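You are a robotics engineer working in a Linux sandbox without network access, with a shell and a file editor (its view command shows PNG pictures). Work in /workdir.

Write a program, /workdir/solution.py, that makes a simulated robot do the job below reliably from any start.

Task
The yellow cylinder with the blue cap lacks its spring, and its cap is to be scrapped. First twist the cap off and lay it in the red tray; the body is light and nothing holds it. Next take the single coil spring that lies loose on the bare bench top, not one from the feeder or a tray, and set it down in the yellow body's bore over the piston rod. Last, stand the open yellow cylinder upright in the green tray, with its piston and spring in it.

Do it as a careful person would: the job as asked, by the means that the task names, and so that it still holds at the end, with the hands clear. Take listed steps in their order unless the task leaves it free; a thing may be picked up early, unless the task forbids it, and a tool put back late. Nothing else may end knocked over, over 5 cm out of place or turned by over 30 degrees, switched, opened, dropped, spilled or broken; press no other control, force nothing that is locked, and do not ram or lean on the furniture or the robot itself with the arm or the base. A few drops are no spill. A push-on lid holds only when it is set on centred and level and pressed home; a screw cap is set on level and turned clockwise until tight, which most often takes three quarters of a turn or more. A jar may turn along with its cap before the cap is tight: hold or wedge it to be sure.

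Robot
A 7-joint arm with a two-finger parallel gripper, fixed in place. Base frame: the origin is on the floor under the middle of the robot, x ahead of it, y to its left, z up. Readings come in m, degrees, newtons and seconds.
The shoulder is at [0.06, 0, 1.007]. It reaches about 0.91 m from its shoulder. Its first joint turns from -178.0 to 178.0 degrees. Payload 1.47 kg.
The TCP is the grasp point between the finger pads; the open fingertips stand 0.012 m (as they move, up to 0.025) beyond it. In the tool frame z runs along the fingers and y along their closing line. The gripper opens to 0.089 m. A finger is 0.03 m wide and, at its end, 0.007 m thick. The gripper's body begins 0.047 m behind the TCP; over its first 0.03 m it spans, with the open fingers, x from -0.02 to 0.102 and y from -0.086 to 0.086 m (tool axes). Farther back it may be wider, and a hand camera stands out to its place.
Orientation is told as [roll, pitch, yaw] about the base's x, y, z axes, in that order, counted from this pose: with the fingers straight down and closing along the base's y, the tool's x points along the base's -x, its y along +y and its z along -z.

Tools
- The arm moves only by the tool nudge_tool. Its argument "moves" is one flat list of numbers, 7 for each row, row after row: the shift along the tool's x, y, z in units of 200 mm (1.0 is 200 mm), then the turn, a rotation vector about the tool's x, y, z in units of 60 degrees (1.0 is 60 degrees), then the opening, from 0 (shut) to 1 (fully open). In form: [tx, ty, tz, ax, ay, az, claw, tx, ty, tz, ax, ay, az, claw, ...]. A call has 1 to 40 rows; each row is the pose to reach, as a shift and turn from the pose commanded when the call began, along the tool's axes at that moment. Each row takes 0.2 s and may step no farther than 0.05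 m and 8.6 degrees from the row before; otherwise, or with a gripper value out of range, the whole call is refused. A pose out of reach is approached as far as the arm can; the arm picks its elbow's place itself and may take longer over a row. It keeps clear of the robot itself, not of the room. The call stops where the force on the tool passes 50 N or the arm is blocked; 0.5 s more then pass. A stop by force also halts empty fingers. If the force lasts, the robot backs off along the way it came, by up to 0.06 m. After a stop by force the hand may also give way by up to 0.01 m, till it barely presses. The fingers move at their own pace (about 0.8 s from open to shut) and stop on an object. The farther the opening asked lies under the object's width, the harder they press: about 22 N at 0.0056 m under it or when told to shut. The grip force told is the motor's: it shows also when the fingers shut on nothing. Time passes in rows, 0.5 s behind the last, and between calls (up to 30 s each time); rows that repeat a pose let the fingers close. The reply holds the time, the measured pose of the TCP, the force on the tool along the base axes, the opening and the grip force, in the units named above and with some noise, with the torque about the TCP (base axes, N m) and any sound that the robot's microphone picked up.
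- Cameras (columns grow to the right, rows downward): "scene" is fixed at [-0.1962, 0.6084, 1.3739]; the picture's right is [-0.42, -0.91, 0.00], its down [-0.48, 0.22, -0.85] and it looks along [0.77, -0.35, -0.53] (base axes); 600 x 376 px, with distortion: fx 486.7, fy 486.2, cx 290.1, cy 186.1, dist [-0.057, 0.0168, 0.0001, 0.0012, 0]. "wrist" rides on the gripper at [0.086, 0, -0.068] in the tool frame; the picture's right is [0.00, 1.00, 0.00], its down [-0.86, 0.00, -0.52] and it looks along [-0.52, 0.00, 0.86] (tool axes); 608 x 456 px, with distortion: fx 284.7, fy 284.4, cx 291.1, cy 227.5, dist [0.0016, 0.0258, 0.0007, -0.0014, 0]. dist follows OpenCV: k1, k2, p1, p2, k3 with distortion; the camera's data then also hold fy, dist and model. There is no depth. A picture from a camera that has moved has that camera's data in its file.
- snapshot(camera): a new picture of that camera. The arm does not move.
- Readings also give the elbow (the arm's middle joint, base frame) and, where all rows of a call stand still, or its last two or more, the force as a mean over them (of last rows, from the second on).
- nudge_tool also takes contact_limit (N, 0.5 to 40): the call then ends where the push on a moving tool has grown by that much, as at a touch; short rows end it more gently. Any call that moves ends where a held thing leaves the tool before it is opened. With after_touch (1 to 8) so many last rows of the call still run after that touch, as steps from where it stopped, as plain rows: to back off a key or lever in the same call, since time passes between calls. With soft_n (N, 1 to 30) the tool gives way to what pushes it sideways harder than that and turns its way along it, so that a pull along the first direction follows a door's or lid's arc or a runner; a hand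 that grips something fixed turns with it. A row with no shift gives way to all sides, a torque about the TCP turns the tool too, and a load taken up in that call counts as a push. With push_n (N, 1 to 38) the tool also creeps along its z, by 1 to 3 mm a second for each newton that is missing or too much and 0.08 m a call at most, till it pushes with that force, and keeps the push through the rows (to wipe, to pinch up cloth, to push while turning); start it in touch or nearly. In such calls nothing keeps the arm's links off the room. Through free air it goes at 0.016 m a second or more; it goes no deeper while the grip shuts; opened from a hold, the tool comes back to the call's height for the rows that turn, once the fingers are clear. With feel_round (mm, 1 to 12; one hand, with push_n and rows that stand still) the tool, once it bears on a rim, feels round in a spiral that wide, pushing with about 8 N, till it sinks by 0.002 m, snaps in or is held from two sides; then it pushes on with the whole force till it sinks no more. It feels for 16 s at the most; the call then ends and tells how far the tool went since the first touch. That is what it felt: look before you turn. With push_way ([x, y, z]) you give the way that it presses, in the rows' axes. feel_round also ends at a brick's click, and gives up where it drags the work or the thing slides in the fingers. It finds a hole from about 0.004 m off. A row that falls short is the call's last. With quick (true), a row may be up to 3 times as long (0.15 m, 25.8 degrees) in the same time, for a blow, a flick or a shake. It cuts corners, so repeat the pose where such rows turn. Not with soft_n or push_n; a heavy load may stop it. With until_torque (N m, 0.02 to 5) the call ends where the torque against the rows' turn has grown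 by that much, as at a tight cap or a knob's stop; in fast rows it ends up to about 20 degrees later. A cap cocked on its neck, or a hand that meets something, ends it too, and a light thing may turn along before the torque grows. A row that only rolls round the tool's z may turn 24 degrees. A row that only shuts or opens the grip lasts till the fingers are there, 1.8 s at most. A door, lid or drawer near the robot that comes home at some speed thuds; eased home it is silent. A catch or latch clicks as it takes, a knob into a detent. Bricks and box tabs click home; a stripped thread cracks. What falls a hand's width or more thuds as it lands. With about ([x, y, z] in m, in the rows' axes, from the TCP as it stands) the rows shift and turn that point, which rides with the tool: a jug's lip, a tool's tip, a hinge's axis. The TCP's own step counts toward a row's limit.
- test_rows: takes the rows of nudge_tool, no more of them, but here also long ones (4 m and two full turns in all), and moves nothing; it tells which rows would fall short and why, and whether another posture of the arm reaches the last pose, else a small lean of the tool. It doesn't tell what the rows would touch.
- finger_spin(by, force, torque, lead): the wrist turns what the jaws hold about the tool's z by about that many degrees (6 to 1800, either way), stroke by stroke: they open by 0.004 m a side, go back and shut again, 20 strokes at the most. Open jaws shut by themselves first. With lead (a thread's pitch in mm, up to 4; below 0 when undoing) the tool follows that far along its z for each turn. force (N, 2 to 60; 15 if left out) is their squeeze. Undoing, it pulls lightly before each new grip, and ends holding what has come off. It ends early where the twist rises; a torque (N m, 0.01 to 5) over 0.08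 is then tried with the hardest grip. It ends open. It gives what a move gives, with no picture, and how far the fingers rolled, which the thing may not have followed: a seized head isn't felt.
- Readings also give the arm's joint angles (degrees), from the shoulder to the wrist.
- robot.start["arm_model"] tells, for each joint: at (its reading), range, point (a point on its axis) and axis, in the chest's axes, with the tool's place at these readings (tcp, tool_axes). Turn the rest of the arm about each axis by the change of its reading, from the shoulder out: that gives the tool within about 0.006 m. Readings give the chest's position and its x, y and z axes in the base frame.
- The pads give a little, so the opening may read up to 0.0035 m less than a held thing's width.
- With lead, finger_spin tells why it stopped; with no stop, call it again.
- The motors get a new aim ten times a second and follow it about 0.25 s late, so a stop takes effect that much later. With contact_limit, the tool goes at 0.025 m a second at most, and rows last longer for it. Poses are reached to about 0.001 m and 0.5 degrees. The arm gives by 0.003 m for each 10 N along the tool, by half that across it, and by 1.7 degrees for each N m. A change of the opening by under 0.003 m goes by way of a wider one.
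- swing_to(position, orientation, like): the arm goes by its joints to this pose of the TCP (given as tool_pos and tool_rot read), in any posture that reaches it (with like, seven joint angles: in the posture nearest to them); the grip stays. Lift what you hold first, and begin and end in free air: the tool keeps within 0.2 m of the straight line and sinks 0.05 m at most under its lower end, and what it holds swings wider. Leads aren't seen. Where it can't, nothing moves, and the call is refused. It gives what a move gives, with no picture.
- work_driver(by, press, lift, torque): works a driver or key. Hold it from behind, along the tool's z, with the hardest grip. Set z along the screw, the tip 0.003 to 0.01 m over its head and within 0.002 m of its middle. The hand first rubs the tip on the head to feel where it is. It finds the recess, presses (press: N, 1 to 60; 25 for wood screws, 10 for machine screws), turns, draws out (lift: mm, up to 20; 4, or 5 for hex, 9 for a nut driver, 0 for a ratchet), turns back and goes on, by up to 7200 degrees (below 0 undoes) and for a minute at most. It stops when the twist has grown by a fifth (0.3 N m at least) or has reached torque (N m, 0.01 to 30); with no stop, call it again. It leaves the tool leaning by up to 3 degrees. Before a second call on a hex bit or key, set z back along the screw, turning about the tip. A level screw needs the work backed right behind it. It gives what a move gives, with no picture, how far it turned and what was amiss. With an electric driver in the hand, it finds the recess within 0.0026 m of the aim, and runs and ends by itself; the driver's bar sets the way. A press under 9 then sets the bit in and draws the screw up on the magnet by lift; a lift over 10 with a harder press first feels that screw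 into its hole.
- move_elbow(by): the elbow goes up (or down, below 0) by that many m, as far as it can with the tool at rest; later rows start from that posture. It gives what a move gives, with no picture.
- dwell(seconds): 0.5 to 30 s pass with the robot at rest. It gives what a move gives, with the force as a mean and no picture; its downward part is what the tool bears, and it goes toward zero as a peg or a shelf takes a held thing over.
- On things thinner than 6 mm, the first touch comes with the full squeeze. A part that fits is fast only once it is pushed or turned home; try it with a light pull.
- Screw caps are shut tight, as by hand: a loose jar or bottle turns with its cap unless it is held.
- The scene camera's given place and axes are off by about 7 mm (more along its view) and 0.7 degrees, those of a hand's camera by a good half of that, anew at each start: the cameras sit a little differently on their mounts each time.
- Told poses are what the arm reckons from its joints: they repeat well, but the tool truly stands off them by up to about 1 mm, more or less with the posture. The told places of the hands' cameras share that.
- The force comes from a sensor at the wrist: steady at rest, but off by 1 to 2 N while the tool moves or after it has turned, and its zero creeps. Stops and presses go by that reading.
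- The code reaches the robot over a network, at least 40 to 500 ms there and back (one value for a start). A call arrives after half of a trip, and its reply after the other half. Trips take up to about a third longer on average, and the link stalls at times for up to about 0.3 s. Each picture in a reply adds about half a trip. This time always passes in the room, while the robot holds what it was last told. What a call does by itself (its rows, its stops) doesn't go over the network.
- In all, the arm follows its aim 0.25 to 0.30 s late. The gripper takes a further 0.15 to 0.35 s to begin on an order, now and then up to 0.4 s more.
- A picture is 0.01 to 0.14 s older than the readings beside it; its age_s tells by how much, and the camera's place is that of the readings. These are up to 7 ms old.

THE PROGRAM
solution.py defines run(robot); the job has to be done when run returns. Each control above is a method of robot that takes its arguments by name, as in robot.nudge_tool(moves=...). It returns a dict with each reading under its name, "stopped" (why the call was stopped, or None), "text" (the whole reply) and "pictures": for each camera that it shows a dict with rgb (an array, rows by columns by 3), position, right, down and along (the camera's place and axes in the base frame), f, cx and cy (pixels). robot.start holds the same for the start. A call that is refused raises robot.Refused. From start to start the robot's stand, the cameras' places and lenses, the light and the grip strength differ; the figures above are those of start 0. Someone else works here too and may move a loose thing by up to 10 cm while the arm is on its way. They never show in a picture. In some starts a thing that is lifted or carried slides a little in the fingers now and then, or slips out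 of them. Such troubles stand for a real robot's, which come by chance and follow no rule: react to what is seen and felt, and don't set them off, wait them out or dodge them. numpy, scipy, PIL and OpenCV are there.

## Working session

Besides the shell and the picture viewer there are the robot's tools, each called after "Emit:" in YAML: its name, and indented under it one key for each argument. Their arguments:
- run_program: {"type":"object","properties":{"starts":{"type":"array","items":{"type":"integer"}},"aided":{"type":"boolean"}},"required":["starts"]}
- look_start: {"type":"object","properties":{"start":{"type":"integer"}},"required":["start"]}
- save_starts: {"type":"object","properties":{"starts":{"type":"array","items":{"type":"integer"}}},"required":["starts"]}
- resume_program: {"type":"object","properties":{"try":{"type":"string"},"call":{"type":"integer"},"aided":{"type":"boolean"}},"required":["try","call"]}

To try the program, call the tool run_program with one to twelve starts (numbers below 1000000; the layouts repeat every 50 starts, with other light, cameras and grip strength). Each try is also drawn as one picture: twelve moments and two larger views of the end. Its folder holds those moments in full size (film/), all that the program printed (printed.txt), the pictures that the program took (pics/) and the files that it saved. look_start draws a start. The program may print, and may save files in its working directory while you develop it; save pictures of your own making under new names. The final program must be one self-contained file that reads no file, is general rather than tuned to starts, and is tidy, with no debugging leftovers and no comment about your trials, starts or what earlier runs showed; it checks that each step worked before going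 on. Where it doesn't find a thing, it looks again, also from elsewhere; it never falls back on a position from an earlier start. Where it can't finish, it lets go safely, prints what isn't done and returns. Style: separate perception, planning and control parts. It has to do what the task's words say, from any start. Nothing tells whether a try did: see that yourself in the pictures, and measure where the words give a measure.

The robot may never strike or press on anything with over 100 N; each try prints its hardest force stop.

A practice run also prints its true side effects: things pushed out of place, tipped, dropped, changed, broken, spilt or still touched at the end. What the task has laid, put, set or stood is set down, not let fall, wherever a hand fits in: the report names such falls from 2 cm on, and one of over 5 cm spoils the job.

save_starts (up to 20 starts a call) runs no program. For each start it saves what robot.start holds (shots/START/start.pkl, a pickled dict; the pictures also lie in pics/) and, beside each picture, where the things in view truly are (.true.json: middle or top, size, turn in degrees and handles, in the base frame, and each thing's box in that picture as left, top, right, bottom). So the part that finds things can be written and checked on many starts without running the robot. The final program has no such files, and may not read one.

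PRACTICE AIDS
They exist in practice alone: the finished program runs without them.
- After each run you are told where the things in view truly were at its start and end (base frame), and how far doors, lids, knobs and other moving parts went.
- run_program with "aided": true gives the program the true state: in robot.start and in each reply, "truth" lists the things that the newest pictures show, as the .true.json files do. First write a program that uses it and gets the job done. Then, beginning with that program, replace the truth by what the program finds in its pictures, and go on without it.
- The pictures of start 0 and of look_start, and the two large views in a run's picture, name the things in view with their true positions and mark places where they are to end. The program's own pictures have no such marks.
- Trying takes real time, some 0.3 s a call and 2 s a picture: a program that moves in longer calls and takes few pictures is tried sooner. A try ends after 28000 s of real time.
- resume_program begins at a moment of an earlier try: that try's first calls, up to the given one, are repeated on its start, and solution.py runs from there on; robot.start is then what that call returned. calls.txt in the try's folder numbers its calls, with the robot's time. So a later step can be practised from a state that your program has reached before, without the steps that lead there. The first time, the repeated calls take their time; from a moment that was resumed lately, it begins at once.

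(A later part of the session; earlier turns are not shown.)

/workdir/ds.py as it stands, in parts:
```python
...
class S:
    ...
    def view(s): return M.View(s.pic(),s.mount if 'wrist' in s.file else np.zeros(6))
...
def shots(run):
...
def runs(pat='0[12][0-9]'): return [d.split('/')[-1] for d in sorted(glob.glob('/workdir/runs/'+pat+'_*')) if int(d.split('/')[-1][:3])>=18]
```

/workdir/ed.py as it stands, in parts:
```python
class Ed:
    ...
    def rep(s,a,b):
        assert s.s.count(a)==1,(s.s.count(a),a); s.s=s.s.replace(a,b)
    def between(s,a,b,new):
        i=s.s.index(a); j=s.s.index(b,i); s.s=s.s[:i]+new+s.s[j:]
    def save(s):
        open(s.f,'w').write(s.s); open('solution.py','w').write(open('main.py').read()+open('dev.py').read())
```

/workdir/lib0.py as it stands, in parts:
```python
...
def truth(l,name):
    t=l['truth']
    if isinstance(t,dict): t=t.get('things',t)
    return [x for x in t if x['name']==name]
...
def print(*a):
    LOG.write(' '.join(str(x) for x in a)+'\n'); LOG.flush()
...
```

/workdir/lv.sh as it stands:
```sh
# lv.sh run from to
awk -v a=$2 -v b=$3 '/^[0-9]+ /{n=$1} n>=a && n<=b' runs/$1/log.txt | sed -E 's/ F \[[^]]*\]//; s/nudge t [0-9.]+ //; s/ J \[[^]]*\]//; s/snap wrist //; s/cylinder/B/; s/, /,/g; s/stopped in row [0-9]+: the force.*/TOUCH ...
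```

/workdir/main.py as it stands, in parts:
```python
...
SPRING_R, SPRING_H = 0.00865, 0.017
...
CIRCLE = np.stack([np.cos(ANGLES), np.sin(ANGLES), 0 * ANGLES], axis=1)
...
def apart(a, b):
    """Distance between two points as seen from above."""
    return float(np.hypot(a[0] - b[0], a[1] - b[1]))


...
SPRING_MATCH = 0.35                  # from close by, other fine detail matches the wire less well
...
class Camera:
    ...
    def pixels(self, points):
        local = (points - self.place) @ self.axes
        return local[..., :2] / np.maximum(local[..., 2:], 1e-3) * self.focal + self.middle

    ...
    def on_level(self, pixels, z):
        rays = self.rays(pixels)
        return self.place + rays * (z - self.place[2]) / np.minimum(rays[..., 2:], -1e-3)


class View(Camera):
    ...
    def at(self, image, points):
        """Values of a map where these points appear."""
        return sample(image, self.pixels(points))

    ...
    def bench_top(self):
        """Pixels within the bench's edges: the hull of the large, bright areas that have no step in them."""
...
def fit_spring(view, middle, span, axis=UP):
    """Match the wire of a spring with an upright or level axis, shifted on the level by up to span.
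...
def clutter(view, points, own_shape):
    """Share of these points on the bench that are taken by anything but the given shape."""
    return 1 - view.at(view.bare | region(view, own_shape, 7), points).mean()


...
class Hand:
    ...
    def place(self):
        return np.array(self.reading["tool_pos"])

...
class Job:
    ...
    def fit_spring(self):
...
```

View /workdir/v/over.png

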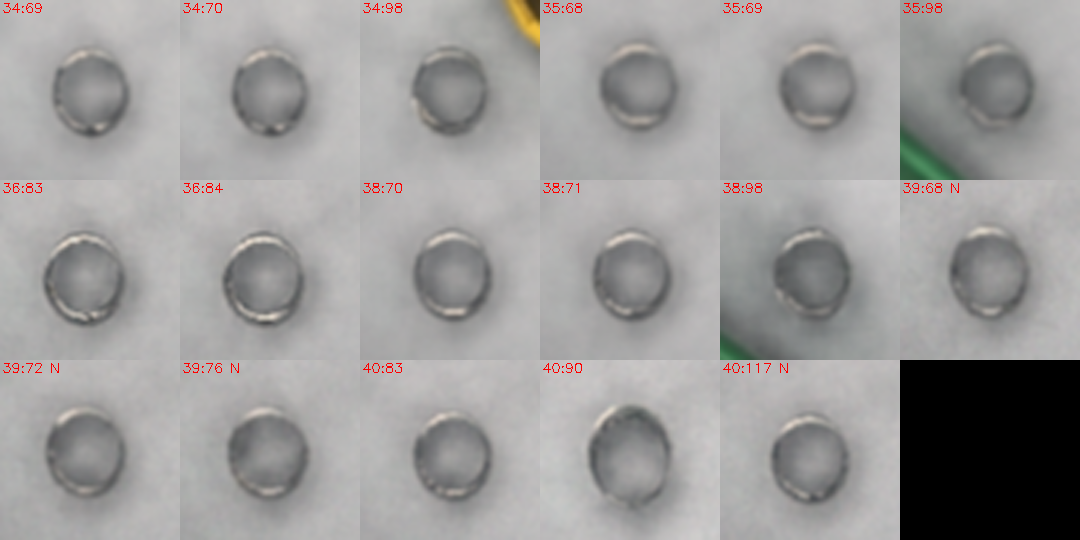

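```bash
cd /workdir; cat > t21.py <<'E'
from ds import *
s=[s for s in shots('023_start40') if s.n in (83,90)]
ims=[]
for x in s:
    v=x.view(); im=np.clip(v.rgb*170,0,255).astype(np.uint8).copy()
    p=v.pixels(np.array([0.727,0.396,0.799])); cv2.circle(im,tuple(int(a) for a in p),18,(255,0,0),1)
    c=cv2.findContours(v.bench_top.astype(np.uint8),cv2.RETR_EXTERNAL,cv2.CHAIN_APPROX_SIMPLE)[0]; cv2.drawContours(im,c,-1,(0,0,255),1)
    ims.append(im)
cv2.imwrite('v/fp.png',np.hstack(ims)[...,::-1])
E
python3 t21.py
```

```text
(no output)
```

View /workdir/v/fp.png

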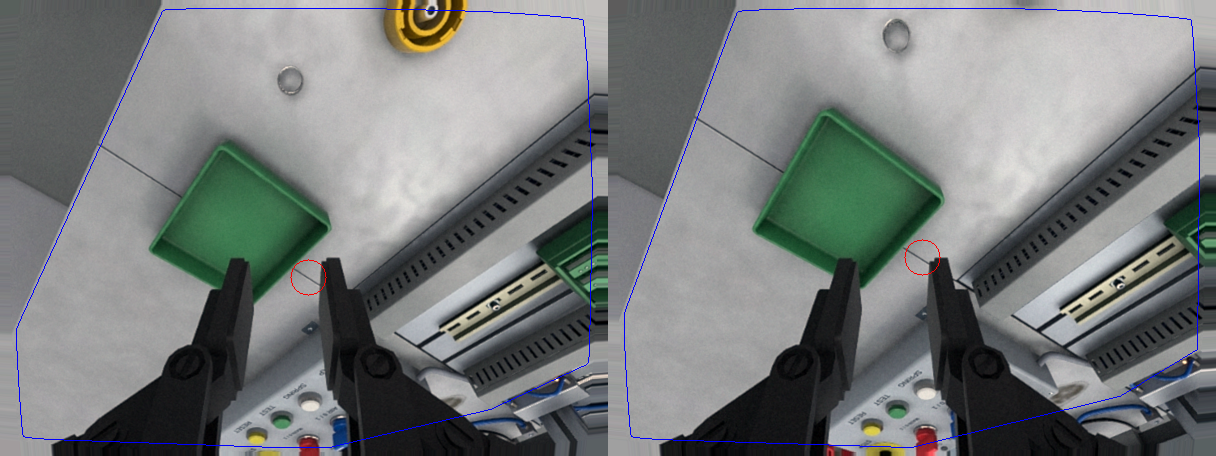

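```bash
cd /workdir && nproc && cat > t22.py <<'E'
from ds import *
import pickle,sys
from multiprocessing import Pool
from scipy import ndimage
def one(run):
    out=[]
    for s in shots(run):
        if s.file is None or 'wrist' not in s.file or s.pos is None or s.n<20 or s.pos[2]<0.865: continue
        if not any('spot' in l for l in s.lines): continue
        if s.R[2,2]>-0.99: continue
        v=s.view(); bench=s.bench; level=bench+M.SPRING_H/2
        t=s.truth.get('spring'); loose=t is not None and t[2]<0.801
        tilt=float(s.tilt['spring']) if loose and s.tilt['spring']!='None' else 0
        radius=v.focal[0]*M.SPRING_R/(v.place[2]-level)
        patchy=cv2.GaussianBlur(np.minimum(v.texture,3)*v.plain,(0,0),0.6*radius)
        peaks=(patchy==ndimage.maximum_filter(patchy,int(2*radius)+1))&(patchy>1.2)&v.bench_top
        harmless=v.bare|ndimage.binary_dilation(v.coloured,iterations=4)
        C=[]
        for px in np.argwhere(peaks):
            m=v.on_level(px[::-1],level)
            if M.apart(m,s.pos)>0.3: continue
            around=m+np.vstack([r*M.SPRING_R*M.CIRCLE for r in (2.2,2.7,3.2)])
            ab,ah=v.at(v.bare,around).mean(),v.at(harmless,around).mean()
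            if ab<0.3 or ah<0.5: continue
            tex=v.texture*v.plain
            w=lambda m,r: v.at(v.plain&~v.bare,m+r*M.SPRING_R*M.CIRCLE).mean()
            if w(m,.6)+w(m,.9)<0.5: continue
            up=M.fit_spring(v,m,0.006)
            ly=max((M.fit_spring(v,m,0.003,a) for a in M.CIRCLE[:24:2]),key=lambda f:f.match)
            ring=lambda m:v.at(tex,m+0.9*M.SPRING_R*M.CIRCLE)
            within=m+np.vstack([r*M.SPRING_R*M.CIRCLE for r in (0.6,0.9)])
            C.append(dict(m=m,patchy=patchy[tuple(px)],w6=w(m,.6),w9=w(m,.9),w9f=w(up.place,.9),w9l=w(ly.place,.9),ab=ab,ah=ah,up=up.match,upp=up.place,ly=ly.match,lyp=ly.place,
              iso=v.at(tex,within).mean()/np.percentile(v.at(tex,around),95), ring=ring(m),ringf=ring(up.place),ringl=ring(ly.place),ar95=np.percentile(v.at(tex,around),95),
              true=bool(loose and M.apart(m,t)<0.012)))
        out.append(dict(run=run,n=s.n,h=v.place[2]-bench,cam=v.place,t=t if loose else None,tilt=tilt,C=C,asked=any('spot spring' in l for l in s.lines),w=s.w,
             px=v.pixels(t) if loose else None))
    return out
if __name__=='__main__':
    with Pool() as p: R=sum(p.map(one,runs(),chunksize=1),[])
    pickle.dump(R,open('cands2.pkl','wb')); print(len(R))
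E
time OMP_NUM_THREADS=1 timeout 570 python3 t22.py
```

```text
2
real	9m30.012s
user	0m0.374s
sys	0m0.087s
```

```bash
cd /workdir && pkill -f t22.py; sed -i "s/if not any('spot' in l for l in s.lines): continue/if not (any('spot spring' in l for l in s.lines) or (any('spot' in l for l in s.lines) and s.n%7==0)): continue\n        if s.n>130: continue/" t22.py && python3 - <<'E'
from ds import *
n=0
for run in runs():
    n+=sum(1 for s in shots(run) if s.file and 'wrist' in s.file and s.pos is not None and 20<=s.n<=130 and s.pos[2]>0.865 and (any('spot spring' in l for l in s.lines) or (any('spot' in l for l in s.lines) and s.n%7==0)))
print(n,len(runs()))
E
(OMP_NUM_THREADS=1 OPENBLAS_NUM_THREADS=1 python3 t22.py > t22.out 2>&1 &) ; sleep 400; cat t22.out
```

```text
368 44
```

```bash
cd /workdir; cat t22.out; pgrep -fa t22.py; ls -la cands2.pkl
```

```text
368
-rw-r--r-- 1 agent agent 2074436 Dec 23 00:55 cands2.pkl
```

```bash
cd /workdir
cat > t23.py <<'E'
import pickle,numpy as np
R=pickle.load(open('cands2.pkl','rb'))
T=[(r,c) for r in R for c in r['C'] if c['true']]; F=[(r,c) for r in R for c in r['C'] if not c['true']]
print(len(R),len(T),len(F))
def feat(c):
    lying=c['ly']>c['up']+0.1
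    ring=c['ringl'] if lying else c['ringf']
    return dict(patchy=c['patchy'],w6=c['w6'],w9=c['w9'],w9f=c['w9f'],up=c['up'],ly=c['ly'],iso=c['iso'],q25=np.percentile(c['ringf'],25),q25r=np.percentile(c['ringf'],25)/c['ar95'],medr=np.mean(c['ringf'])/c['ar95'],ab=c['ab'],ah=c['ah'])
np.set_printoptions(precision=2,suppress=True,linewidth=200)
for name,S in (('upright',[x for x in T if x[0]['tilt']<20]),('lying',[x for x in T if x[0]['tilt']>=20]),('false',F)):
    print(name,len(S))
    fs=[feat(c) for r,c in S]
    for k in fs[0]: print('  ',k.ljust(7),np.percentile([f[k] for f in fs],[0,1,5,25,50,75,95,99,100]))
# views with the spring asked for, in picture but no true candidate
for r in R:
    if r['asked'] and r['t'] is not None and not any(c['true'] for c in r['C']): print('miss',r['run'],r['n'],round(r['h'],3),r['px'].round(),r['tilt'],r['t'])
E
python3 t23.py
```

```text
368 328 1456
upright 300
   patchy  [1.46 1.7  1.86 2.28 2.52 2.68 2.8  2.84 2.94]
   w6      [0.43 0.5  0.68 1.   1.   1.   1.   1.   1.  ]
   w9      [0.27 0.32 0.35 1.   1.   1.   1.   1.   1.  ]
   w9f     [0.33 0.59 0.88 1.   1.   1.   1.   1.   1.  ]
   up      [0.14 0.31 0.35 0.44 0.49 0.54 0.61 0.67 0.7 ]
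   ly      [0.17 0.18 0.2  0.31 0.36 0.41 0.45 0.48 0.49]
   iso     [0.74 0.91 1.28 1.97 2.65 3.13 3.78 4.22 4.74]
   q25     [0.   0.   2.1  2.55 3.02 3.59 4.24 4.66 5.  ]
   q25r    [0.   0.   1.27 2.06 2.43 2.89 3.46 3.78 4.11]
   medr    [0.78 1.01 1.48 2.36 2.75 3.2  3.87 4.26 4.61]
   ab      [0.39 0.56 0.7  0.94 1.   1.   1.   1.   1.  ]
   ah      [0.51 0.56 0.77 0.99 1.   1.   1.   1.   1.  ]
lying 28
   patchy  [2.27 2.28 2.32 2.49 2.67 2.78 2.83 2.85 2.85]
   w6      [1. 1. 1. 1. 1. 1. 1. 1. 1.]
   w9      [0.98 0.98 0.99 1.   1.   1.   1.   1.   1.  ]
   w9f     [0.63 0.64 0.65 0.79 0.91 1.   1.   1.   1.  ]
   up      [0.12 0.13 0.16 0.19 0.26 0.33 0.41 0.42 0.42]
   ly      [0.3  0.3  0.33 0.37 0.41 0.51 0.56 0.61 0.63]
   iso     [2.57 2.61 2.73 2.95 3.25 3.59 3.74 3.84 3.87]
   q25     [0.   0.   0.   1.94 2.76 3.52 3.88 4.12 4.21]
   q25r    [0.   0.   0.   1.69 2.33 2.79 3.11 3.21 3.25]
   medr    [1.81 1.84 1.91 2.3  2.84 3.21 3.52 3.63 3.66]
   ab      [0.59 0.6  0.63 0.65 0.97 0.98 1.   1.   1.  ]
   ah      [0.86 0.88 0.94 0.95 1.   1.   1.   1.   1.  ]
false 1456
   patchy  [1.2  1.21 1.25 1.41 1.69 1.92 2.23 2.53 2.83]
   w6      [0.15 0.26 0.36 0.66 0.89 0.99 1.   1.   1.  ]
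   w9      [0.   0.11 0.23 0.41 0.51 0.65 1.   1.   1.  ]
   w9f     [0.   0.11 0.21 0.36 0.49 0.63 0.99 1.   1.  ]
   up      [0.05 0.07 0.09 0.14 0.19 0.23 0.3  0.61 0.77]
   ly      [-0.    0.05  0.09  0.13  0.2   0.28  0.37  0.48  0.57]
   iso     [0.47 0.61 0.7  0.83 0.93 1.02 1.44 1.88 3.47]
   q25     [0.   0.   0.   1.01 1.14 1.28 2.17 3.04 4.78]
   q25r    [0.   0.   0.   0.4  0.53 0.68 0.93 1.14 2.89]
   medr    [0.   0.4  0.52 0.67 0.8  0.91 1.19 1.55 3.41]
   ab      [0.3  0.34 0.43 0.53 0.6  0.74 0.89 0.94 0.96]
   ah      [0.5  0.51 0.52 0.6  0.75 0.87 0.94 0.98 1.  ]
miss 021_start0 69 0.146 [325. 265.] 1.0 [0.47 0.39 0.8 ]
miss 022_start0 92 0.22 [339. 272.] 0.0 [0.54 0.48 0.8 ]
miss 022_start0 99 0.284 [243. 301.] 0.0 [0.54 0.48 0.8 ]
miss 022_start0 101 0.285 [478.  46.] 0.0 [0.54 0.48 0.8 ]
miss 022_start0 103 0.285 [ 455. -383.] 0.0 [0.54 0.48 0.8 ]
miss 022_start0 105 0.282 [325. 360.] 0.0 [0.54 0.48 0.8 ]
miss 022_start0 120 0.285 [244. 301.] 0.0 [0.54 0.48 0.8 ]
miss 022_start0 122 0.285 [476.  48.] 0.0 [0.54 0.48 0.8 ]
miss 022_start0 124 0.285 [ 457. -377.] 0.0 [0.54 0.48 0.8 ]
miss 022_start0 126 0.282 [324. 359.] 0.0 [0.54 0.48 0.8 ]
```

```bash
cd /workdir && cat > t24.py <<'E'
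import pickle,numpy as np
R=pickle.load(open('cands2.pkl','rb'))
def sc(c):
    up=c['up']; lying=c['ly']>up+0.1 and up<0.35
    m=c['ly'] if lying else up
    ring=c['ringl'] if lying else c['ringf']
    iso=np.mean(ring)/c['ar95']; w=c['w9l'] if lying else c['w9f']
    return m+0.1*min(iso,2.5),m,iso,w,lying
print('true, worst')
L=[]
for r in R:
    C=[c for c in r['C'] if c['true']]
    if C:
        c=max(C,key=lambda c:sc(c)[0]); L.append((sc(c),r,c))
for s,r,c in sorted(L,key=lambda x:x[0][0])[:14]: print(np.round(s,2),r['run'],r['n'],round(r['h'],2),r['tilt'],r['asked'],'up',round(c['up'],2),'ly',round(c['ly'],2),'w',round(c['w6'],2),round(c['w9'],2),'err',np.round(1000*(c['upp']-r['t'])[:2],1))
print('low w'); 
for s,r,c in sorted(L,key=lambda x:x[0][3])[:8]: print(np.round(s,2),r['run'],r['n'],round(r['h'],2),r['tilt'],r['asked'],'up',round(c['up'],2),'ly',round(c['ly'],2),'w',round(c['w6'],2),round(c['w9'],2),'err',np.round(1000*(c['upp']-r['t'])[:2],1))
print('lying')
for s,r,c in L:
    if r['tilt']>20: print(np.round(s,2),r['run'],r['n'],round(r['h'],2),'up',round(c['up'],2),'ly',round(c['ly'],2))
print('false, best')
L=[(sc(c),r,c) for r in R for c in r['C'] if not c['true']]
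for s,r,c in sorted(L,key=lambda x:-x[0][0])[:45]: print(np.round(s,2),r['run'],r['n'],round(r['h'],2),r['asked'],np.round(c['m'][:2],3),r['t'],'w',round(c['w6'],2),round(c['w9'],2),round(c['patchy'],2))
E
python3 t24.py
```

```text
true, worst
[0.25 0.15 1.03 0.33 0.  ] 019_start37 28 0.17 0.0 False up 0.15 ly 0.18 w 0.52 0.34 err [ 6.9 -3.1]
[0.38 0.25 1.39 0.52 1.  ] 022_start0 113 0.22 0.0 True up 0.14 ly 0.25 w 1.0 0.61 err [-6.4 -2.1]
[0.45 0.27 1.89 1.   0.  ] 019_start11 64 0.22 0.0 True up 0.27 ly 0.32 w 1.0 1.0 err [1.1 0.8]
[0.46 0.24 2.25 0.8  0.  ] 021_start0 113 0.29 90.0 True up 0.24 ly 0.33 w 1.0 1.0 err [3.8 5.6]
[0.51 0.39 1.13 1.   0.  ] 022_start0 97 0.29 0.0 True up 0.39 ly 0.31 w 1.0 1.0 err [0.3 0.5]
[0.51 0.41 0.98 0.7  0.  ] 022_start4 89 0.15 0.0 True up 0.41 ly 0.37 w 1.0 0.48 err [-1.4  0.6]
[0.51 0.32 1.92 0.69 0.  ] 022_start1 107 0.15 90.0 True up 0.32 ly 0.36 w 1.0 0.99 err [2.9 3.3]
[0.52 0.29 2.25 0.65 0.  ] 022_start1 124 0.15 90.0 True up 0.29 ly 0.37 w 1.0 0.99 err [ 0.6 -0.2]
[0.52 0.42 1.05 1.   0.  ] 022_start0 118 0.29 0.0 True up 0.42 ly 0.36 w 1.0 1.0 err [0.1 0.8]
[0.53 0.31 2.16 1.   0.  ] 022_start3 88 0.22 0.0 True up 0.31 ly 0.37 w 1.0 1.0 err [ 0.4 -0.4]
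[0.53 0.45 0.78 0.59 0.  ] 023_start38 119 0.15 0.0 True up 0.45 ly 0.37 w 0.98 0.38 err [-1.7  1.2]
[0.53 0.3  2.3  0.98 0.  ] 021_start0 104 0.29 90.0 True up 0.3 ly 0.3 w 1.0 1.0 err [2.1 5.3]
[0.53 0.34 1.93 1.   0.  ] 022_start5 67 0.22 0.0 True up 0.34 ly 0.34 w 1.0 1.0 err [-0.4  0.3]
[0.54 0.32 2.17 1.   0.  ] 022_start0 115 0.29 0.0 True up 0.32 ly 0.32 w 1.0 1.0 err [0.5 0.1]
low w
[0.25 0.15 1.03 0.33 0.  ] 019_start37 28 0.17 0.0 False up 0.15 ly 0.18 w 0.52 0.34 err [ 6.9 -3.1]
[0.38 0.25 1.39 0.52 1.  ] 022_start0 113 0.22 0.0 True up 0.14 ly 0.25 w 1.0 0.61 err [-6.4 -2.1]
[0.54 0.46 0.82 0.54 0.  ] 023_start38 102 0.15 0.0 True up 0.46 ly 0.31 w 0.96 0.38 err [-1.5  1.8]
[0.58 0.46 1.15 0.57 0.  ] 020_start27 81 0.16 0.0 True up 0.46 ly 0.33 w 0.97 0.42 err [-2.  1.]
[0.53 0.45 0.78 0.59 0.  ] 023_start38 119 0.15 0.0 True up 0.45 ly 0.37 w 0.98 0.38 err [-1.7  1.2]
[0.52 0.29 2.25 0.65 0.  ] 022_start1 124 0.15 90.0 True up 0.29 ly 0.37 w 1.0 0.99 err [ 0.6 -0.2]
[0.6  0.5  1.01 0.66 0.  ] 023_start38 101 0.15 0.0 True up 0.5 ly 0.37 w 1.0 0.45 err [-0.2  0.9]
[0.51 0.32 1.92 0.69 0.  ] 022_start1 107 0.15 90.0 True up 0.32 ly 0.36 w 1.0 0.99 err [2.9 3.3]
lying
[0.88 0.63 3.72 1.   1.  ] 021_start0 91 0.15 up 0.12 ly 0.63
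[0.74 0.49 3.25 1.   1.  ] 021_start0 96 0.22 up 0.18 ly 0.49
[0.67 0.42 3.08 1.   1.  ] 021_start0 98 0.29 up 0.28 ly 0.42
[0.62 0.37 3.02 1.   1.  ] 021_start0 100 0.22 up 0.23 ly 0.37
[0.76 0.51 3.79 1.   1.  ] 021_start0 102 0.15 up 0.16 ly 0.51
[0.53 0.3  2.3  0.98 0.  ] 021_start0 104 0.29 up 0.3 ly 0.3
[0.76 0.51 3.58 1.   1.  ] 021_start0 106 0.15 up 0.2 ly 0.51
[0.77 0.52 3.66 1.   1.  ] 021_start0 107 0.15 up 0.17 ly 0.52
[0.6  0.35 2.64 1.   1.  ] 021_start0 109 0.29 up 0.2 ly 0.35
[0.76 0.51 3.7  1.   1.  ] 021_start0 111 0.15 up 0.16 ly 0.51
[0.46 0.24 2.25 0.8  0.  ] 021_start0 113 0.29 up 0.24 ly 0.33
[0.8  0.55 3.7  1.   1.  ] 021_start0 115 0.15 up 0.18 ly 0.55
[0.56 0.31 2.46 0.94 0.  ] 021_start0 117 0.29 up 0.31 ly 0.33
[0.76 0.51 3.54 1.   1.  ] 021_start0 119 0.15 up 0.19 ly 0.51
[0.6  0.35 3.03 1.   1.  ] 022_start1 88 0.23 up 0.2 ly 0.35
[0.68 0.43 2.44 0.89 1.  ] 022_start1 90 0.23 up 0.25 ly 0.43
[0.65 0.4  2.66 0.72 1.  ] 022_start1 92 0.15 up 0.29 ly 0.4
[0.65 0.4  2.94 0.95 0.  ] 022_start1 94 0.15 up 0.4 ly 0.38
[0.64 0.39 2.59 0.9  1.  ] 022_start1 105 0.23 up 0.21 ly 0.39
[0.51 0.32 1.92 0.69 0.  ] 022_start1 107 0.15 up 0.32 ly 0.36
[0.65 0.4  2.7  0.86 0.  ] 022_start1 109 0.15 up 0.4 ly 0.38
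[0.64 0.41 2.3  0.88 1.  ] 022_start1 122 0.23 up 0.26 ly 0.41
[0.52 0.29 2.25 0.65 0.  ] 022_start1 124 0.15 up 0.29 ly 0.37
[0.64 0.41 2.31 0.71 0.  ] 022_start1 126 0.15 up 0.41 ly 0.41
[0.66 0.41 2.94 0.9  0.  ] 022_start1 127 0.15 up 0.41 ly 0.47
[0.65 0.4  3.24 1.   0.  ] 022_start4 111 0.22 up 0.4 ly 0.38
[0.6  0.35 3.2  1.   0.  ] 022_start4 113 0.22 up 0.35 ly 0.36
[0.67 0.42 3.44 1.   0.  ] 022_start4 115 0.15 up 0.42 ly 0.56
false, best
[0.83 0.77 0.57 0.21 0.  ] 023_start39 66 0.22 True [0.455 0.479] [0.481 0.396 0.798] w 0.86 0.17 2.03
[0.82 0.77 0.49 0.14 0.  ] 023_start38 68 0.22 True [0.49  0.448] [0.516 0.361 0.798] w 0.91 0.13 1.89
[0.82 0.77 0.48 0.13 0.  ] 023_start34 67 0.23 True [0.487 0.444] [0.516 0.361 0.798] w 0.76 0.11 1.82
[0.81 0.75 0.67 0.18 0.  ] 021_start0 77 0.22 True [0.417 0.45 ] [0.509 0.426 0.798] w 0.89 0.14 2.07
[0.8  0.75 0.51 0.14 0.  ] 023_start35 66 0.23 True [0.451 0.482] [0.481 0.396 0.798] w 0.9 0.14 1.94
[0.77 0.72 0.54 0.17 0.  ] 022_start5 112 0.22 True [0.487 0.446] [0.547 0.451 0.798] w 0.82 0.12 1.79
[0.77 0.7  0.7  0.19 0.  ] 023_start40 115 0.22 True [0.524 0.481] [0.551 0.396 0.798] w 0.67 0.24 1.82
[0.75 0.64 1.03 0.28 0.  ] 021_start0 113 0.29 True [0.42  0.448] [0.443 0.492 0.799] w 0.87 0.0 1.58
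[0.74 0.63 1.01 0.25 0.  ] 022_start0 115 0.29 True [0.419 0.45 ] [0.541 0.485 0.798] w 0.53 0.0 1.26
[0.72 0.71 0.13 0.04 0.  ] 022_start0 101 0.28 True [0.418 0.447] [0.541 0.485 0.798] w 0.65 0.0 1.72
[0.72 0.65 0.67 0.23 0.  ] 021_start0 104 0.29 True [0.42  0.447] [0.443 0.492 0.799] w 0.63 0.0 1.44
[0.71 0.71 0.04 0.01 0.  ] 022_start0 122 0.29 True [0.418 0.448] [0.541 0.485 0.798] w 0.7 0.0 1.72
[0.71 0.46 3.41 1.   0.  ] 021_start0 69 0.15 True [0.46  0.377] [0.469 0.385 0.799] w 1.0 1.0 2.58
[0.7  0.62 0.76 0.26 0.  ] 023_start34 104 0.29 True [0.489 0.445] [0.512 0.413 0.798] w 0.82 0.0 1.5
[0.68 0.58 1.04 0.25 0.  ] 019_start37 105 0.23 False [0.463 0.414] None w 0.81 0.11 1.26
[0.68 0.6  0.8  0.27 0.  ] 022_start0 94 0.29 True [0.419 0.449] [0.541 0.485 0.798] w 0.81 0.0 1.53
[0.67 0.6  0.68 0.27 0.  ] 022_start5 110 0.22 True [0.489 0.446] [0.547 0.451 0.798] w 0.61 0.0 1.33
[0.67 0.59 0.83 0.26 0.  ] 021_start0 109 0.29 True [0.419 0.447] [0.443 0.492 0.799] w 0.67 0.0 1.47
[0.66 0.6  0.57 0.18 0.  ] 021_start0 100 0.22 True [0.42  0.446] [0.443 0.492 0.799] w 0.62 0.0 1.3
[0.66 0.66 0.02 0.01 0.  ] 022_start3 90 0.22 True [0.523 0.479] [0.597 0.43  0.798] w 0.79 0.03 1.81
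[0.66 0.66 0.   0.   0.  ] 021_start0 98 0.29 True [0.419 0.449] [0.443 0.492 0.799] w 0.84 0.0 1.62
[0.63 0.49 1.38 0.72 1.  ] 019_start20 126 0.22 False [0.757 0.494] None w 1.0 0.68 2.11
[0.62 0.52 1.01 0.74 1.  ] 021_start4 119 0.22 False [0.756 0.423] None w 1.0 0.71 2.23
[0.61 0.55 0.67 0.14 1.  ] 022_start0 99 0.28 True [0.285 0.489] [0.541 0.485 0.798] w 0.38 0.19 1.33
[0.61 0.48 1.32 0.68 1.  ] 020_start30 126 0.23 False [0.827 0.423] None w 1.0 0.61 2.12
[0.61 0.56 0.49 0.13 0.  ] 019_start15 112 0.23 False [0.533 0.481] None w 0.98 0.12 1.47
[0.61 0.5  1.02 0.7  1.  ] 020_start29 98 0.23 False [0.79  0.457] None w 1.0 0.68 2.2
[0.6  0.53 0.73 0.15 1.  ] 020_start23 56 0.22 False [0.353 0.492] [0.516 0.361 0.798] w 0.34 0.17 1.32
[0.6  0.53 0.7  0.66 1.  ] 022_start1 69 0.23 True [0.679 0.068] [0.551 0.325 0.798] w 1.0 0.75 2.2
[0.59 0.49 1.05 0.73 1.  ] 019_start19 98 0.22 False [0.826 0.422] None w 1.0 0.75 2.26
[0.59 0.54 0.48 0.11 0.  ] 022_start3 119 0.22 False [0.534 0.478] None w 0.74 0.14 1.24
[0.59 0.48 1.06 0.8  1.  ] 019_start14 105 0.23 False [0.754 0.49 ] None w 1.0 0.89 2.37
[0.58 0.55 0.3  0.07 0.  ] 020_start33 98 0.23 False [0.462 0.413] None w 0.68 0.14 1.25
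[0.58 0.48 1.03 0.61 1.  ] 020_start25 126 0.23 False [0.827 0.422] None w 1.0 0.68 2.18
[0.58 0.51 0.66 0.63 1.  ] 019_start19 66 0.22 True [0.682 0.066] [0.551 0.325 0.798] w 1.0 0.69 2.19
[0.57 0.5  0.66 0.67 1.  ] 021_start1 66 0.22 True [0.677 0.069] [0.551 0.325 0.798] w 1.0 0.65 2.17
[0.57 0.46 1.1  0.64 1.  ] 019_start11 126 0.22 False [0.794 0.461] None w 1.0 0.54 1.99
[0.57 0.5  0.71 0.61 1.  ] 020_start25 68 0.23 True [0.68  0.066] [0.551 0.325 0.798] w 1.0 0.69 2.14
[0.54 0.48 0.6  0.27 1.  ] 022_start0 126 0.28 True [0.286 0.488] [0.541 0.485 0.798] w 0.46 0.34 1.31
[0.54 0.46 0.77 0.15 1.  ] 021_start1 56 0.22 False [0.395 0.45 ] [0.551 0.325 0.798] w 0.32 0.19 1.29
[0.53 0.49 0.45 0.17 1.  ] 021_start0 104 0.29 True [0.389 0.71 ] [0.443 0.492 0.799] w 0.34 0.26 1.25
[0.53 0.45 0.78 0.24 1.  ] 022_start0 126 0.28 True [0.252 0.523] [0.541 0.485 0.798] w 0.39 0.32 1.3
[0.53 0.46 0.72 0.65 1.  ] 020_start29 65 0.23 True [0.64  0.105] [0.516 0.361 0.798] w 1.0 0.73 2.19
[0.52 0.42 1.02 0.38 1.  ] 019_start19 126 0.15 False [0.729 0.324] None w 0.56 0.33 1.8
[0.51 0.35 1.65 0.37 1.  ] 019_start19 126 0.15 False [0.618 0.213] None w 0.44 0.3 1.87
```

```bash
cd /workdir && cat > e1.py <<'E'
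from ed import Ed
e=Ed()
e.between('def wiry_spots(view, bench):','def clutter(view','''def rings(middle, *radii):
    """Level circles round middle, with radii in multiples of the spring's."""
    return middle + np.vstack([radius * SPRING_R * CIRCLE for radius in radii])


def wiry_spots(view, bench):
    """Middles of the patches of fine detail that have the spring's size and bare bench round them."""
    level = bench + SPRING_H / 2
    radius = view.focal[0] * SPRING_R / (view.place[2] - level)
    patchy = cv2.GaussianBlur(np.minimum(view.texture, 3) * view.plain, (0, 0), 0.6 * radius)
    peaks = (patchy == ndimage.maximum_filter(patchy, int(2 * radius) + 1)) & (patchy > 1.4) & view.bench_top
    harmless = view.bare | ndimage.binary_dilation(view.coloured, iterations=4)
    for middle in view.on_level(np.argwhere(peaks)[:, ::-1], level):
        around = rings(middle, 2.2, 2.7, 3.2)
        if (view.at(view.wiry, rings(middle, 0.6, 0.9)).mean() > 0.35
                and view.at(view.bare, around).mean() > 0.3 and view.at(harmless, around).mean() > 0.5):
            yield middle


def standing_out(view, middle):
    """How many times more fine detail there is on a spring at this place than anywhere next to it."""
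    texture = view.texture * view.plain
    around = np.percentile(view.at(texture, rings(middle, 2.2, 2.7, 3.2)), 95)
    return view.at(texture, rings(middle, 0.9)).mean() / max(around, 1.0)


def find_spring(view, bench, guess, reach):
    """The likeliest spring, standing or lying, on the bare bench top within reach of guess."""
    spots = [spot for spot in wiry_spots(view, bench) if apart(spot, guess) < reach]
    best, best_score = None, -np.inf
    for spot in sorted(spots, key=lambda spot: apart(spot, guess) - 0.1 * standing_out(view, spot))[:6]:
        spring = fit_spring(view, spot, 0.006)
        if spring.match < SPRING_MATCH and standing_out(view, spot) > 1.8:
            lying = max((fit_spring(view, spot, 0.003, axis) for axis in CIRCLE[:24]), key=lambda fit: fit.match)
            if lying.match > spring.match + 0.1:
                spring = lying
        likeness = spring.match + 0.1 * min(standing_out(view, spring.place), 2.5)
        score = likeness - 0.5 * apart(spring.place, guess)
        if view.at(view.wiry, rings(spring.place, 0.9)).mean() > 0.45 and likeness > 0.44 and score > best_score:
            best, best_score = spring, score
    return best


''')
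e.rep('''    @cached_property
    def bench_top(self):''','''    @cached_property
    def wiry(self):
        """Colourless pixels that do not look like bare bench top."""
        return self.plain & ~self.bare

    @cached_property
    def bench_top(self):''')
e.save()
E
cat ed.py; PYTHONPATH=. python3 e1.py; sed -n '/^def find_spring/,/^def clutter/p' main.py | tail -5
cat > t25.py <<'E'
from ds import *
import time,sys
from multiprocessing import Pool
def one(run):
    out=[]
    for s in shots(run):
        if s.file is None or 'wrist' not in s.file or s.pos is None or s.n<20 or s.n>135 or s.pos[2]<0.865 or s.R[2,2]>-0.99: continue
        asked=any('spot spring' in l for l in s.lines); t=s.truth.get('spring'); loose=t is not None and t[2]<0.801
        if not (asked or (not loose and s.n%5==0 and any('spot' in l for l in s.lines))): continue
        v=s.view(); t0=time.process_time(); f=M.find_spring(v,s.bench,s.pos,0.3); dt=time.process_time()-t0
        if loose:
            ok=f is not None and M.apart(f.place,t)<0.008; lying=float(s.tilt['spring'])>20
            k='ok' if ok and (f.axis[2]<.5)==lying else 'axis' if ok else 'none' if f is None else 'WRONG'
        else: k='ok0' if f is None else 'FALSE'
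        out.append((k,run,s.n,round(v.place[2]-s.bench,2),f and (f.place[:2].round(3).tolist(),round(f.match,2),round(f.axis[2])),t is not None and t.tolist(),dt))
    return out
if __name__=='__main__':
    with Pool() as p: R=sum(p.map(one,runs(*sys.argv[1:]),chunksize=1),[])
    from collections import Counter
    print(Counter(r[0] for r in R),'time',np.mean([r[-1] for r in R]),max(r[-1] for r in R))
    for r in R:
        if r[0][:2]!='ok': print(*r[:-1])
E
time OMP_NUM_THREADS=1 OPENBLAS_NUM_THREADS=1 timeout 560 python3 t25.py
```

```text
class Ed:
    def __init__(s,f='main.py'): s.f=f; s.s=open(f).read()
    def rep(s,a,b):
        assert s.s.count(a)==1,(s.s.count(a),a); s.s=s.s.replace(a,b)
    def between(s,a,b,new):
        i=s.s.index(a); j=s.s.index(b,i); s.s=s.s[:i]+new+s.s[j:]
    def save(s):
        open(s.f,'w').write(s.s); open('solution.py','w').write(open('main.py').read()+open('dev.py').read())
            best, best_score = spring, score
    return best


def clutter(view, points, own_shape):
Counter({'ok': 252, 'ok0': 63, 'axis': 13, 'none': 11, 'WRONG': 2}) time 0.49347784228445757 1.6148828910000006
WRONG 021_start0 69 0.15 ([0.461, 0.377], np.float64(0.46), 1) [0.469, 0.385, 0.799]
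axis 021_start0 104 0.29 ([0.445, 0.497], np.float64(0.3), 1) [0.443, 0.492, 0.799]
none 021_start0 113 0.29 None [0.443, 0.492, 0.799]
axis 021_start0 117 0.29 ([0.446, 0.498], np.float64(0.31), 1) [0.443, 0.492, 0.799]
none 022_start0 92 0.22 None [0.541, 0.485, 0.798]
none 022_start0 99 0.28 None [0.541, 0.485, 0.798]
none 022_start0 101 0.28 None [0.541, 0.485, 0.798]
WRONG 022_start0 103 0.29 ([0.475, 0.218], np.float64(0.37), 1) [0.541, 0.485, 0.798]
none 022_start0 105 0.28 None [0.541, 0.485, 0.798]
none 022_start0 113 0.22 None [0.541, 0.485, 0.798]
none 022_start0 120 0.29 None [0.541, 0.485, 0.798]
none 022_start0 122 0.29 None [0.541, 0.485, 0.798]
none 022_start0 124 0.29 None [0.541, 0.485, 0.798]
none 022_start0 126 0.28 None [0.541, 0.485, 0.798]
none 022_start0 134 0.22 None [0.541, 0.485, 0.798]
axis 022_start1 94 0.15 ([0.623, 0.332], np.float64(0.4), 1) [0.623, 0.331, 0.799]
axis 022_start1 107 0.15 ([0.626, 0.334], np.float64(0.32), 1) [0.623, 0.331, 0.799]
axis 022_start1 109 0.15 ([0.624, 0.332], np.float64(0.4), 1) [0.623, 0.331, 0.799]
axis 022_start1 124 0.15 ([0.624, 0.331], np.float64(0.29), 1) [0.623, 0.331, 0.799]
axis 022_start1 126 0.15 ([0.624, 0.33], np.float64(0.41), 1) [0.623, 0.331, 0.799]
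axis 022_start1 127 0.15 ([0.623, 0.332], np.float64(0.41), 1) [0.623, 0.331, 0.799]
axis 022_start4 111 0.22 ([0.559, 0.393], np.float64(0.4), 1) [0.556, 0.393, 0.799]
axis 022_start4 113 0.22 ([0.562, 0.393], np.float64(0.35), 1) [0.556, 0.393, 0.799]
axis 022_start4 115 0.15 ([0.557, 0.393], np.float64(0.42), 1) [0.556, 0.393, 0.799]
axis 022_start4 134 0.15 ([0.56, 0.391], np.float64(0.44), 1) [0.557, 0.392, 0.799]
axis 022_start4 135 0.15 ([0.56, 0.391], np.float64(0.41), 1) [0.557, 0.392, 0.799]
real	1m37.832s
user	3m4.969s
sys	0m0.560s
```

```bash
cd /workdir && ls runs/023_start40; grep -n -i "reach" runs/023_start40/calls.txt | head -3; grep -rn -i "out of reach" --include=*.txt runs/00* runs/01[0-7]* | head -4 | cut -c1-600; ./lv.sh 023_start38 96 108;  ./lv.sh 023_start34 97 132
```

```text
calls.txt
film
film.png
log.txt
pics
printed.txt
solution.py
runs/017_start9/log.txt:1:1  t 3.5 p [0.5229, 0.4776, 1.0312] r [0.0, -0.1, 0.1] F [0.1, -0.4, 0.5] T [0.06, 0.01, 0.01] w 0.0889 g 0.1 J7 -137.5    ['out of reach, approached as far as the arm can']
runs/017_start9/log.txt:59:54  t 92.5 p [0.6878, 0.3394, 0.8788] r [-0.1, 0.0, 0.0] F [0.1, 0.3, -0.1] T [-0.04, 0.01, 0.0] w 0.0536 g 0.0 J7 -152.1    ['out of reach, approached as far as the arm can']
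96  B[0.489,0.448,0.802]t0 cap[0.382,0.555,0.799]t0 spring[0.566,0.357,0.798]t0
   > spot spring Thing([0.5662 0.3571 0.7986],0.522) ax[0. 0. 1.]
97 [0.6343,0.3455,0.9474] [0.1,-0.4,-9.7] w 0.0284 g 0.1   
98  B[0.489,0.448,0.802]t0 cap[0.382,0.555,0.799]t0 spring[0.566,0.357,0.798]t0
   > spot spring Thing([0.5671 0.3565 0.7986],0.571) ax[0. 0. 1.]
99  B[0.489,0.448,0.802]t0 cap[0.382,0.555,0.799]t0 spring[0.566,0.357,0.798]t0
   > spot spring Thing([0.567  0.3567 0.7986],0.492) ax[0. 0. 1.]
100 [0.5669,0.3572,0.8716] [0.0,0.3,-39.9] w 0.0284 g 0.1   
101  B[0.489,0.448,0.802]t0 cap[0.382,0.555,0.799]t0 spring[0.566,0.357,0.798]t0
   > spot spring Thing([0.5642 0.3587 0.7986],0.434) ax[0. 0. 1.]
102  B[0.489,0.448,0.802]t0 cap[0.382,0.555,0.799]t0 spring[0.566,0.357,0.798]t0
   > spot spring Thing([0.5627 0.3603 0.7986],0.427) ax[0. 0. 1.]
   > approach  (Thing([0.5627 0.3603 0.7986],0.427) ax[0. 0. 1.],R[  0.   0. -40.],0.0)
103 [0.5628,0.3597,0.872] [-0.3,-0.1,-39.7] w 0.0284 g 0.0   
104 [0.563,0.3603,0.8274] [-0.3,-0.1,-39.7] w 0.0284 g 0.1 {'contact_limit': 3.0}  
105 [0.5631,0.3605,0.8269] [-0.3,-0.1,-39.7] w 0.0284 g 0.1   
106  B[0.489,0.448,0.802]t0 cap[0.382,0.555,0.799]t0 spring[0.566,0.357,0.798]t0
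   > spring_is_at  False
   !! fit_spring Setback('the spring has moved')
107 [0.562,0.3606,0.8718] [-0.3,-0.1,-39.7] w 0.0284 g 0.1   
108 [0.4904,0.4489,0.9475] [0.1,-0.4,1.1] w 0.0284 g 0.1   
97 [0.5812,0.4113,0.9476] [0.0,-0.1,-2.7] w 0.0283 g 0.1   
98  B[0.487,0.444,0.802]t0 cap[0.381,0.552,0.799]t0 spring[0.512,0.413,0.798]t0
   > spot spring Thing([0.5112 0.4123 0.7988],0.508) ax[0. 0. 1.]
99  B[0.487,0.444,0.802]t0 cap[0.381,0.552,0.799]t0 spring[0.512,0.413,0.798]t0
   > spot spring Thing([0.5111 0.4122 0.7988],0.509) ax[0. 0. 1.]
100 [0.5112,0.4117,0.8723] [-0.1,0.1,-47.4] w 0.0283 g 0.1   
101  B[0.487,0.444,0.802]t0 cap[0.381,0.552,0.799]t0 spring[0.512,0.413,0.798]t0
   > spot spring Thing([0.5154 0.4101 0.7988],0.537) ax[0. 0. 1.]
102  B[0.487,0.444,0.802]t0 cap[0.381,0.552,0.799]t0 spring[0.512,0.413,0.798]t0
   > spot spring None
103 [0.5152,0.4103,1.0129] [0.1,0.1,-3.0] w 0.0283 g 0.1   
104  B[0.487,0.444,0.802]t0 cap[0.381,0.552,0.799]t0 spring[0.512,0.413,0.798]t0
   > spot spring Thing([0.512  0.4128 0.7988],0.445) ax[0. 0. 1.]
105 [0.5124,0.4136,0.8725] [0.2,-0.1,-47.6] w 0.0283 g 0.1   
106  B[0.487,0.444,0.802]t0 cap[0.381,0.552,0.799]t0 spring[0.512,0.413,0.798]t0
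   > spot spring None
107 [0.5115,0.4124,1.0119] [-0.1,0.2,-2.5] w 0.0283 g 0.0   
108  B[0.487,0.444,0.802]t0 cap[0.381,0.552,0.799]t0 spring[0.512,0.413,0.798]t0
   > spot spring Thing([0.5113 0.4125 0.7988],0.392) ax[0. 0. 1.]
109 [0.5119,0.4124,0.8717] [0.3,0.1,-47.7] w 0.0283 g 0.0   
110  B[0.487,0.444,0.802]t0 cap[0.381,0.552,0.799]t0 spring[0.512,0.413,0.798]t0
   > spot spring Thing([0.5123 0.4124 0.7988],0.528) ax[0. 0. 1.]
   > approach  (Thing([0.5123 0.4124 0.7988],0.528) ax[0. 0. 1.],R[  0.   0. -48.],0.0)
111 [0.512,0.4123,0.8276] [0.3,0.1,-47.7] w 0.0283 g 0.2 {'contact_limit': 3.0}  
112 [0.5123,0.4125,0.8276] [0.3,0.1,-47.7] w 0.0283 g 0.1   
113 [0.5121,0.4124,0.8271] [0.3,0.1,-47.7] w 0.0283 g 0.0   
114  B[0.487,0.444,0.802]t0 cap[0.381,0.552,0.799]t0 spring[0.512,0.413,0.798]t0
   > spring_is_at  True
115 [0.5122,0.4124,0.8272] [0.3,0.1,-47.7] w 0.0171 g 21.3   
116 [0.5122,0.4124,0.8272] [0.3,0.1,-47.7] w 0.0171 g 21.4   
117 [0.5128,0.4122,0.8352] [0.3,0.1,-47.7] w 0.0171 g 21.9   
118  B[0.487,0.444,0.802]t0 cap[0.381,0.552,0.799]t0 spring[0.512,0.413,0.806]t1
   > spring_foot  [0.0009 0.0002 0.0369]
119 [0.5124,0.4117,0.867] [0.3,0.1,-47.6] w 0.0171 g 21.9   
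120 [0.5257,0.4555,0.8674] [0.0,0.2,16.1] w 0.0171 g 21.4   
121  B[0.487,0.444,0.802]t0 cap[0.381,0.552,0.799]t0 spring[0.524,0.456,0.838]t1
   > spring_foot  [0.001  0.001  0.0369]
   > spot body Thing([0.4869 0.4441 0.7903],0.3210)
122 [0.4924,0.4455,0.8624] [-0.1,9.9,16.0] w 0.0171 g 20.6   
123 [0.493,0.4448,0.8573] [-0.2,9.8,16.0] w 0.0171 g 20.3   
124  B[0.487,0.444,0.802]t0 cap[0.381,0.552,0.799]t0 spring[0.488,0.443,0.829]t10
125 [0.4938,0.4448,0.8497] [-0.2,9.8,16.0] w 0.0171 g 20.3 {'contact_limit': 2.0} TOUCH
126 [0.4958,0.4453,0.8496] [-0.2,9.8,16.0] w 0.0171 g 20.4   
127 [0.4969,0.4454,0.8502] [-0.2,9.8,16.0] w 0.0171 g 20.4 {'contact_limit': 3.0} TOUCH
128 [0.4904,0.443,0.8503] [0.1,0.1,16.3] w 0.0171 g 20.6   
129 [0.4908,0.4435,0.8495] [0.1,0.1,16.3] w 0.0171 g 20.5 {'contact_limit': 2.0} TOUCH
   > ease_spring_in  False
130 [0.4904,0.4435,0.8673] [0.1,0.1,16.3] w 0.0171 g 20.5   
131 [0.5245,0.4552,0.8671] [-0.2,-0.2,15.8] w 0.0171 g 20.5   
132  B[0.489,0.444,0.802]t0 cap[0.381,0.552,0.799]t0 spring[0.524,0.455,0.838]t0
   > spring_foot  [0.0014 0.     0.0369]
   > spot body Thing([0.489  0.4438 0.7903],0.3219)
```

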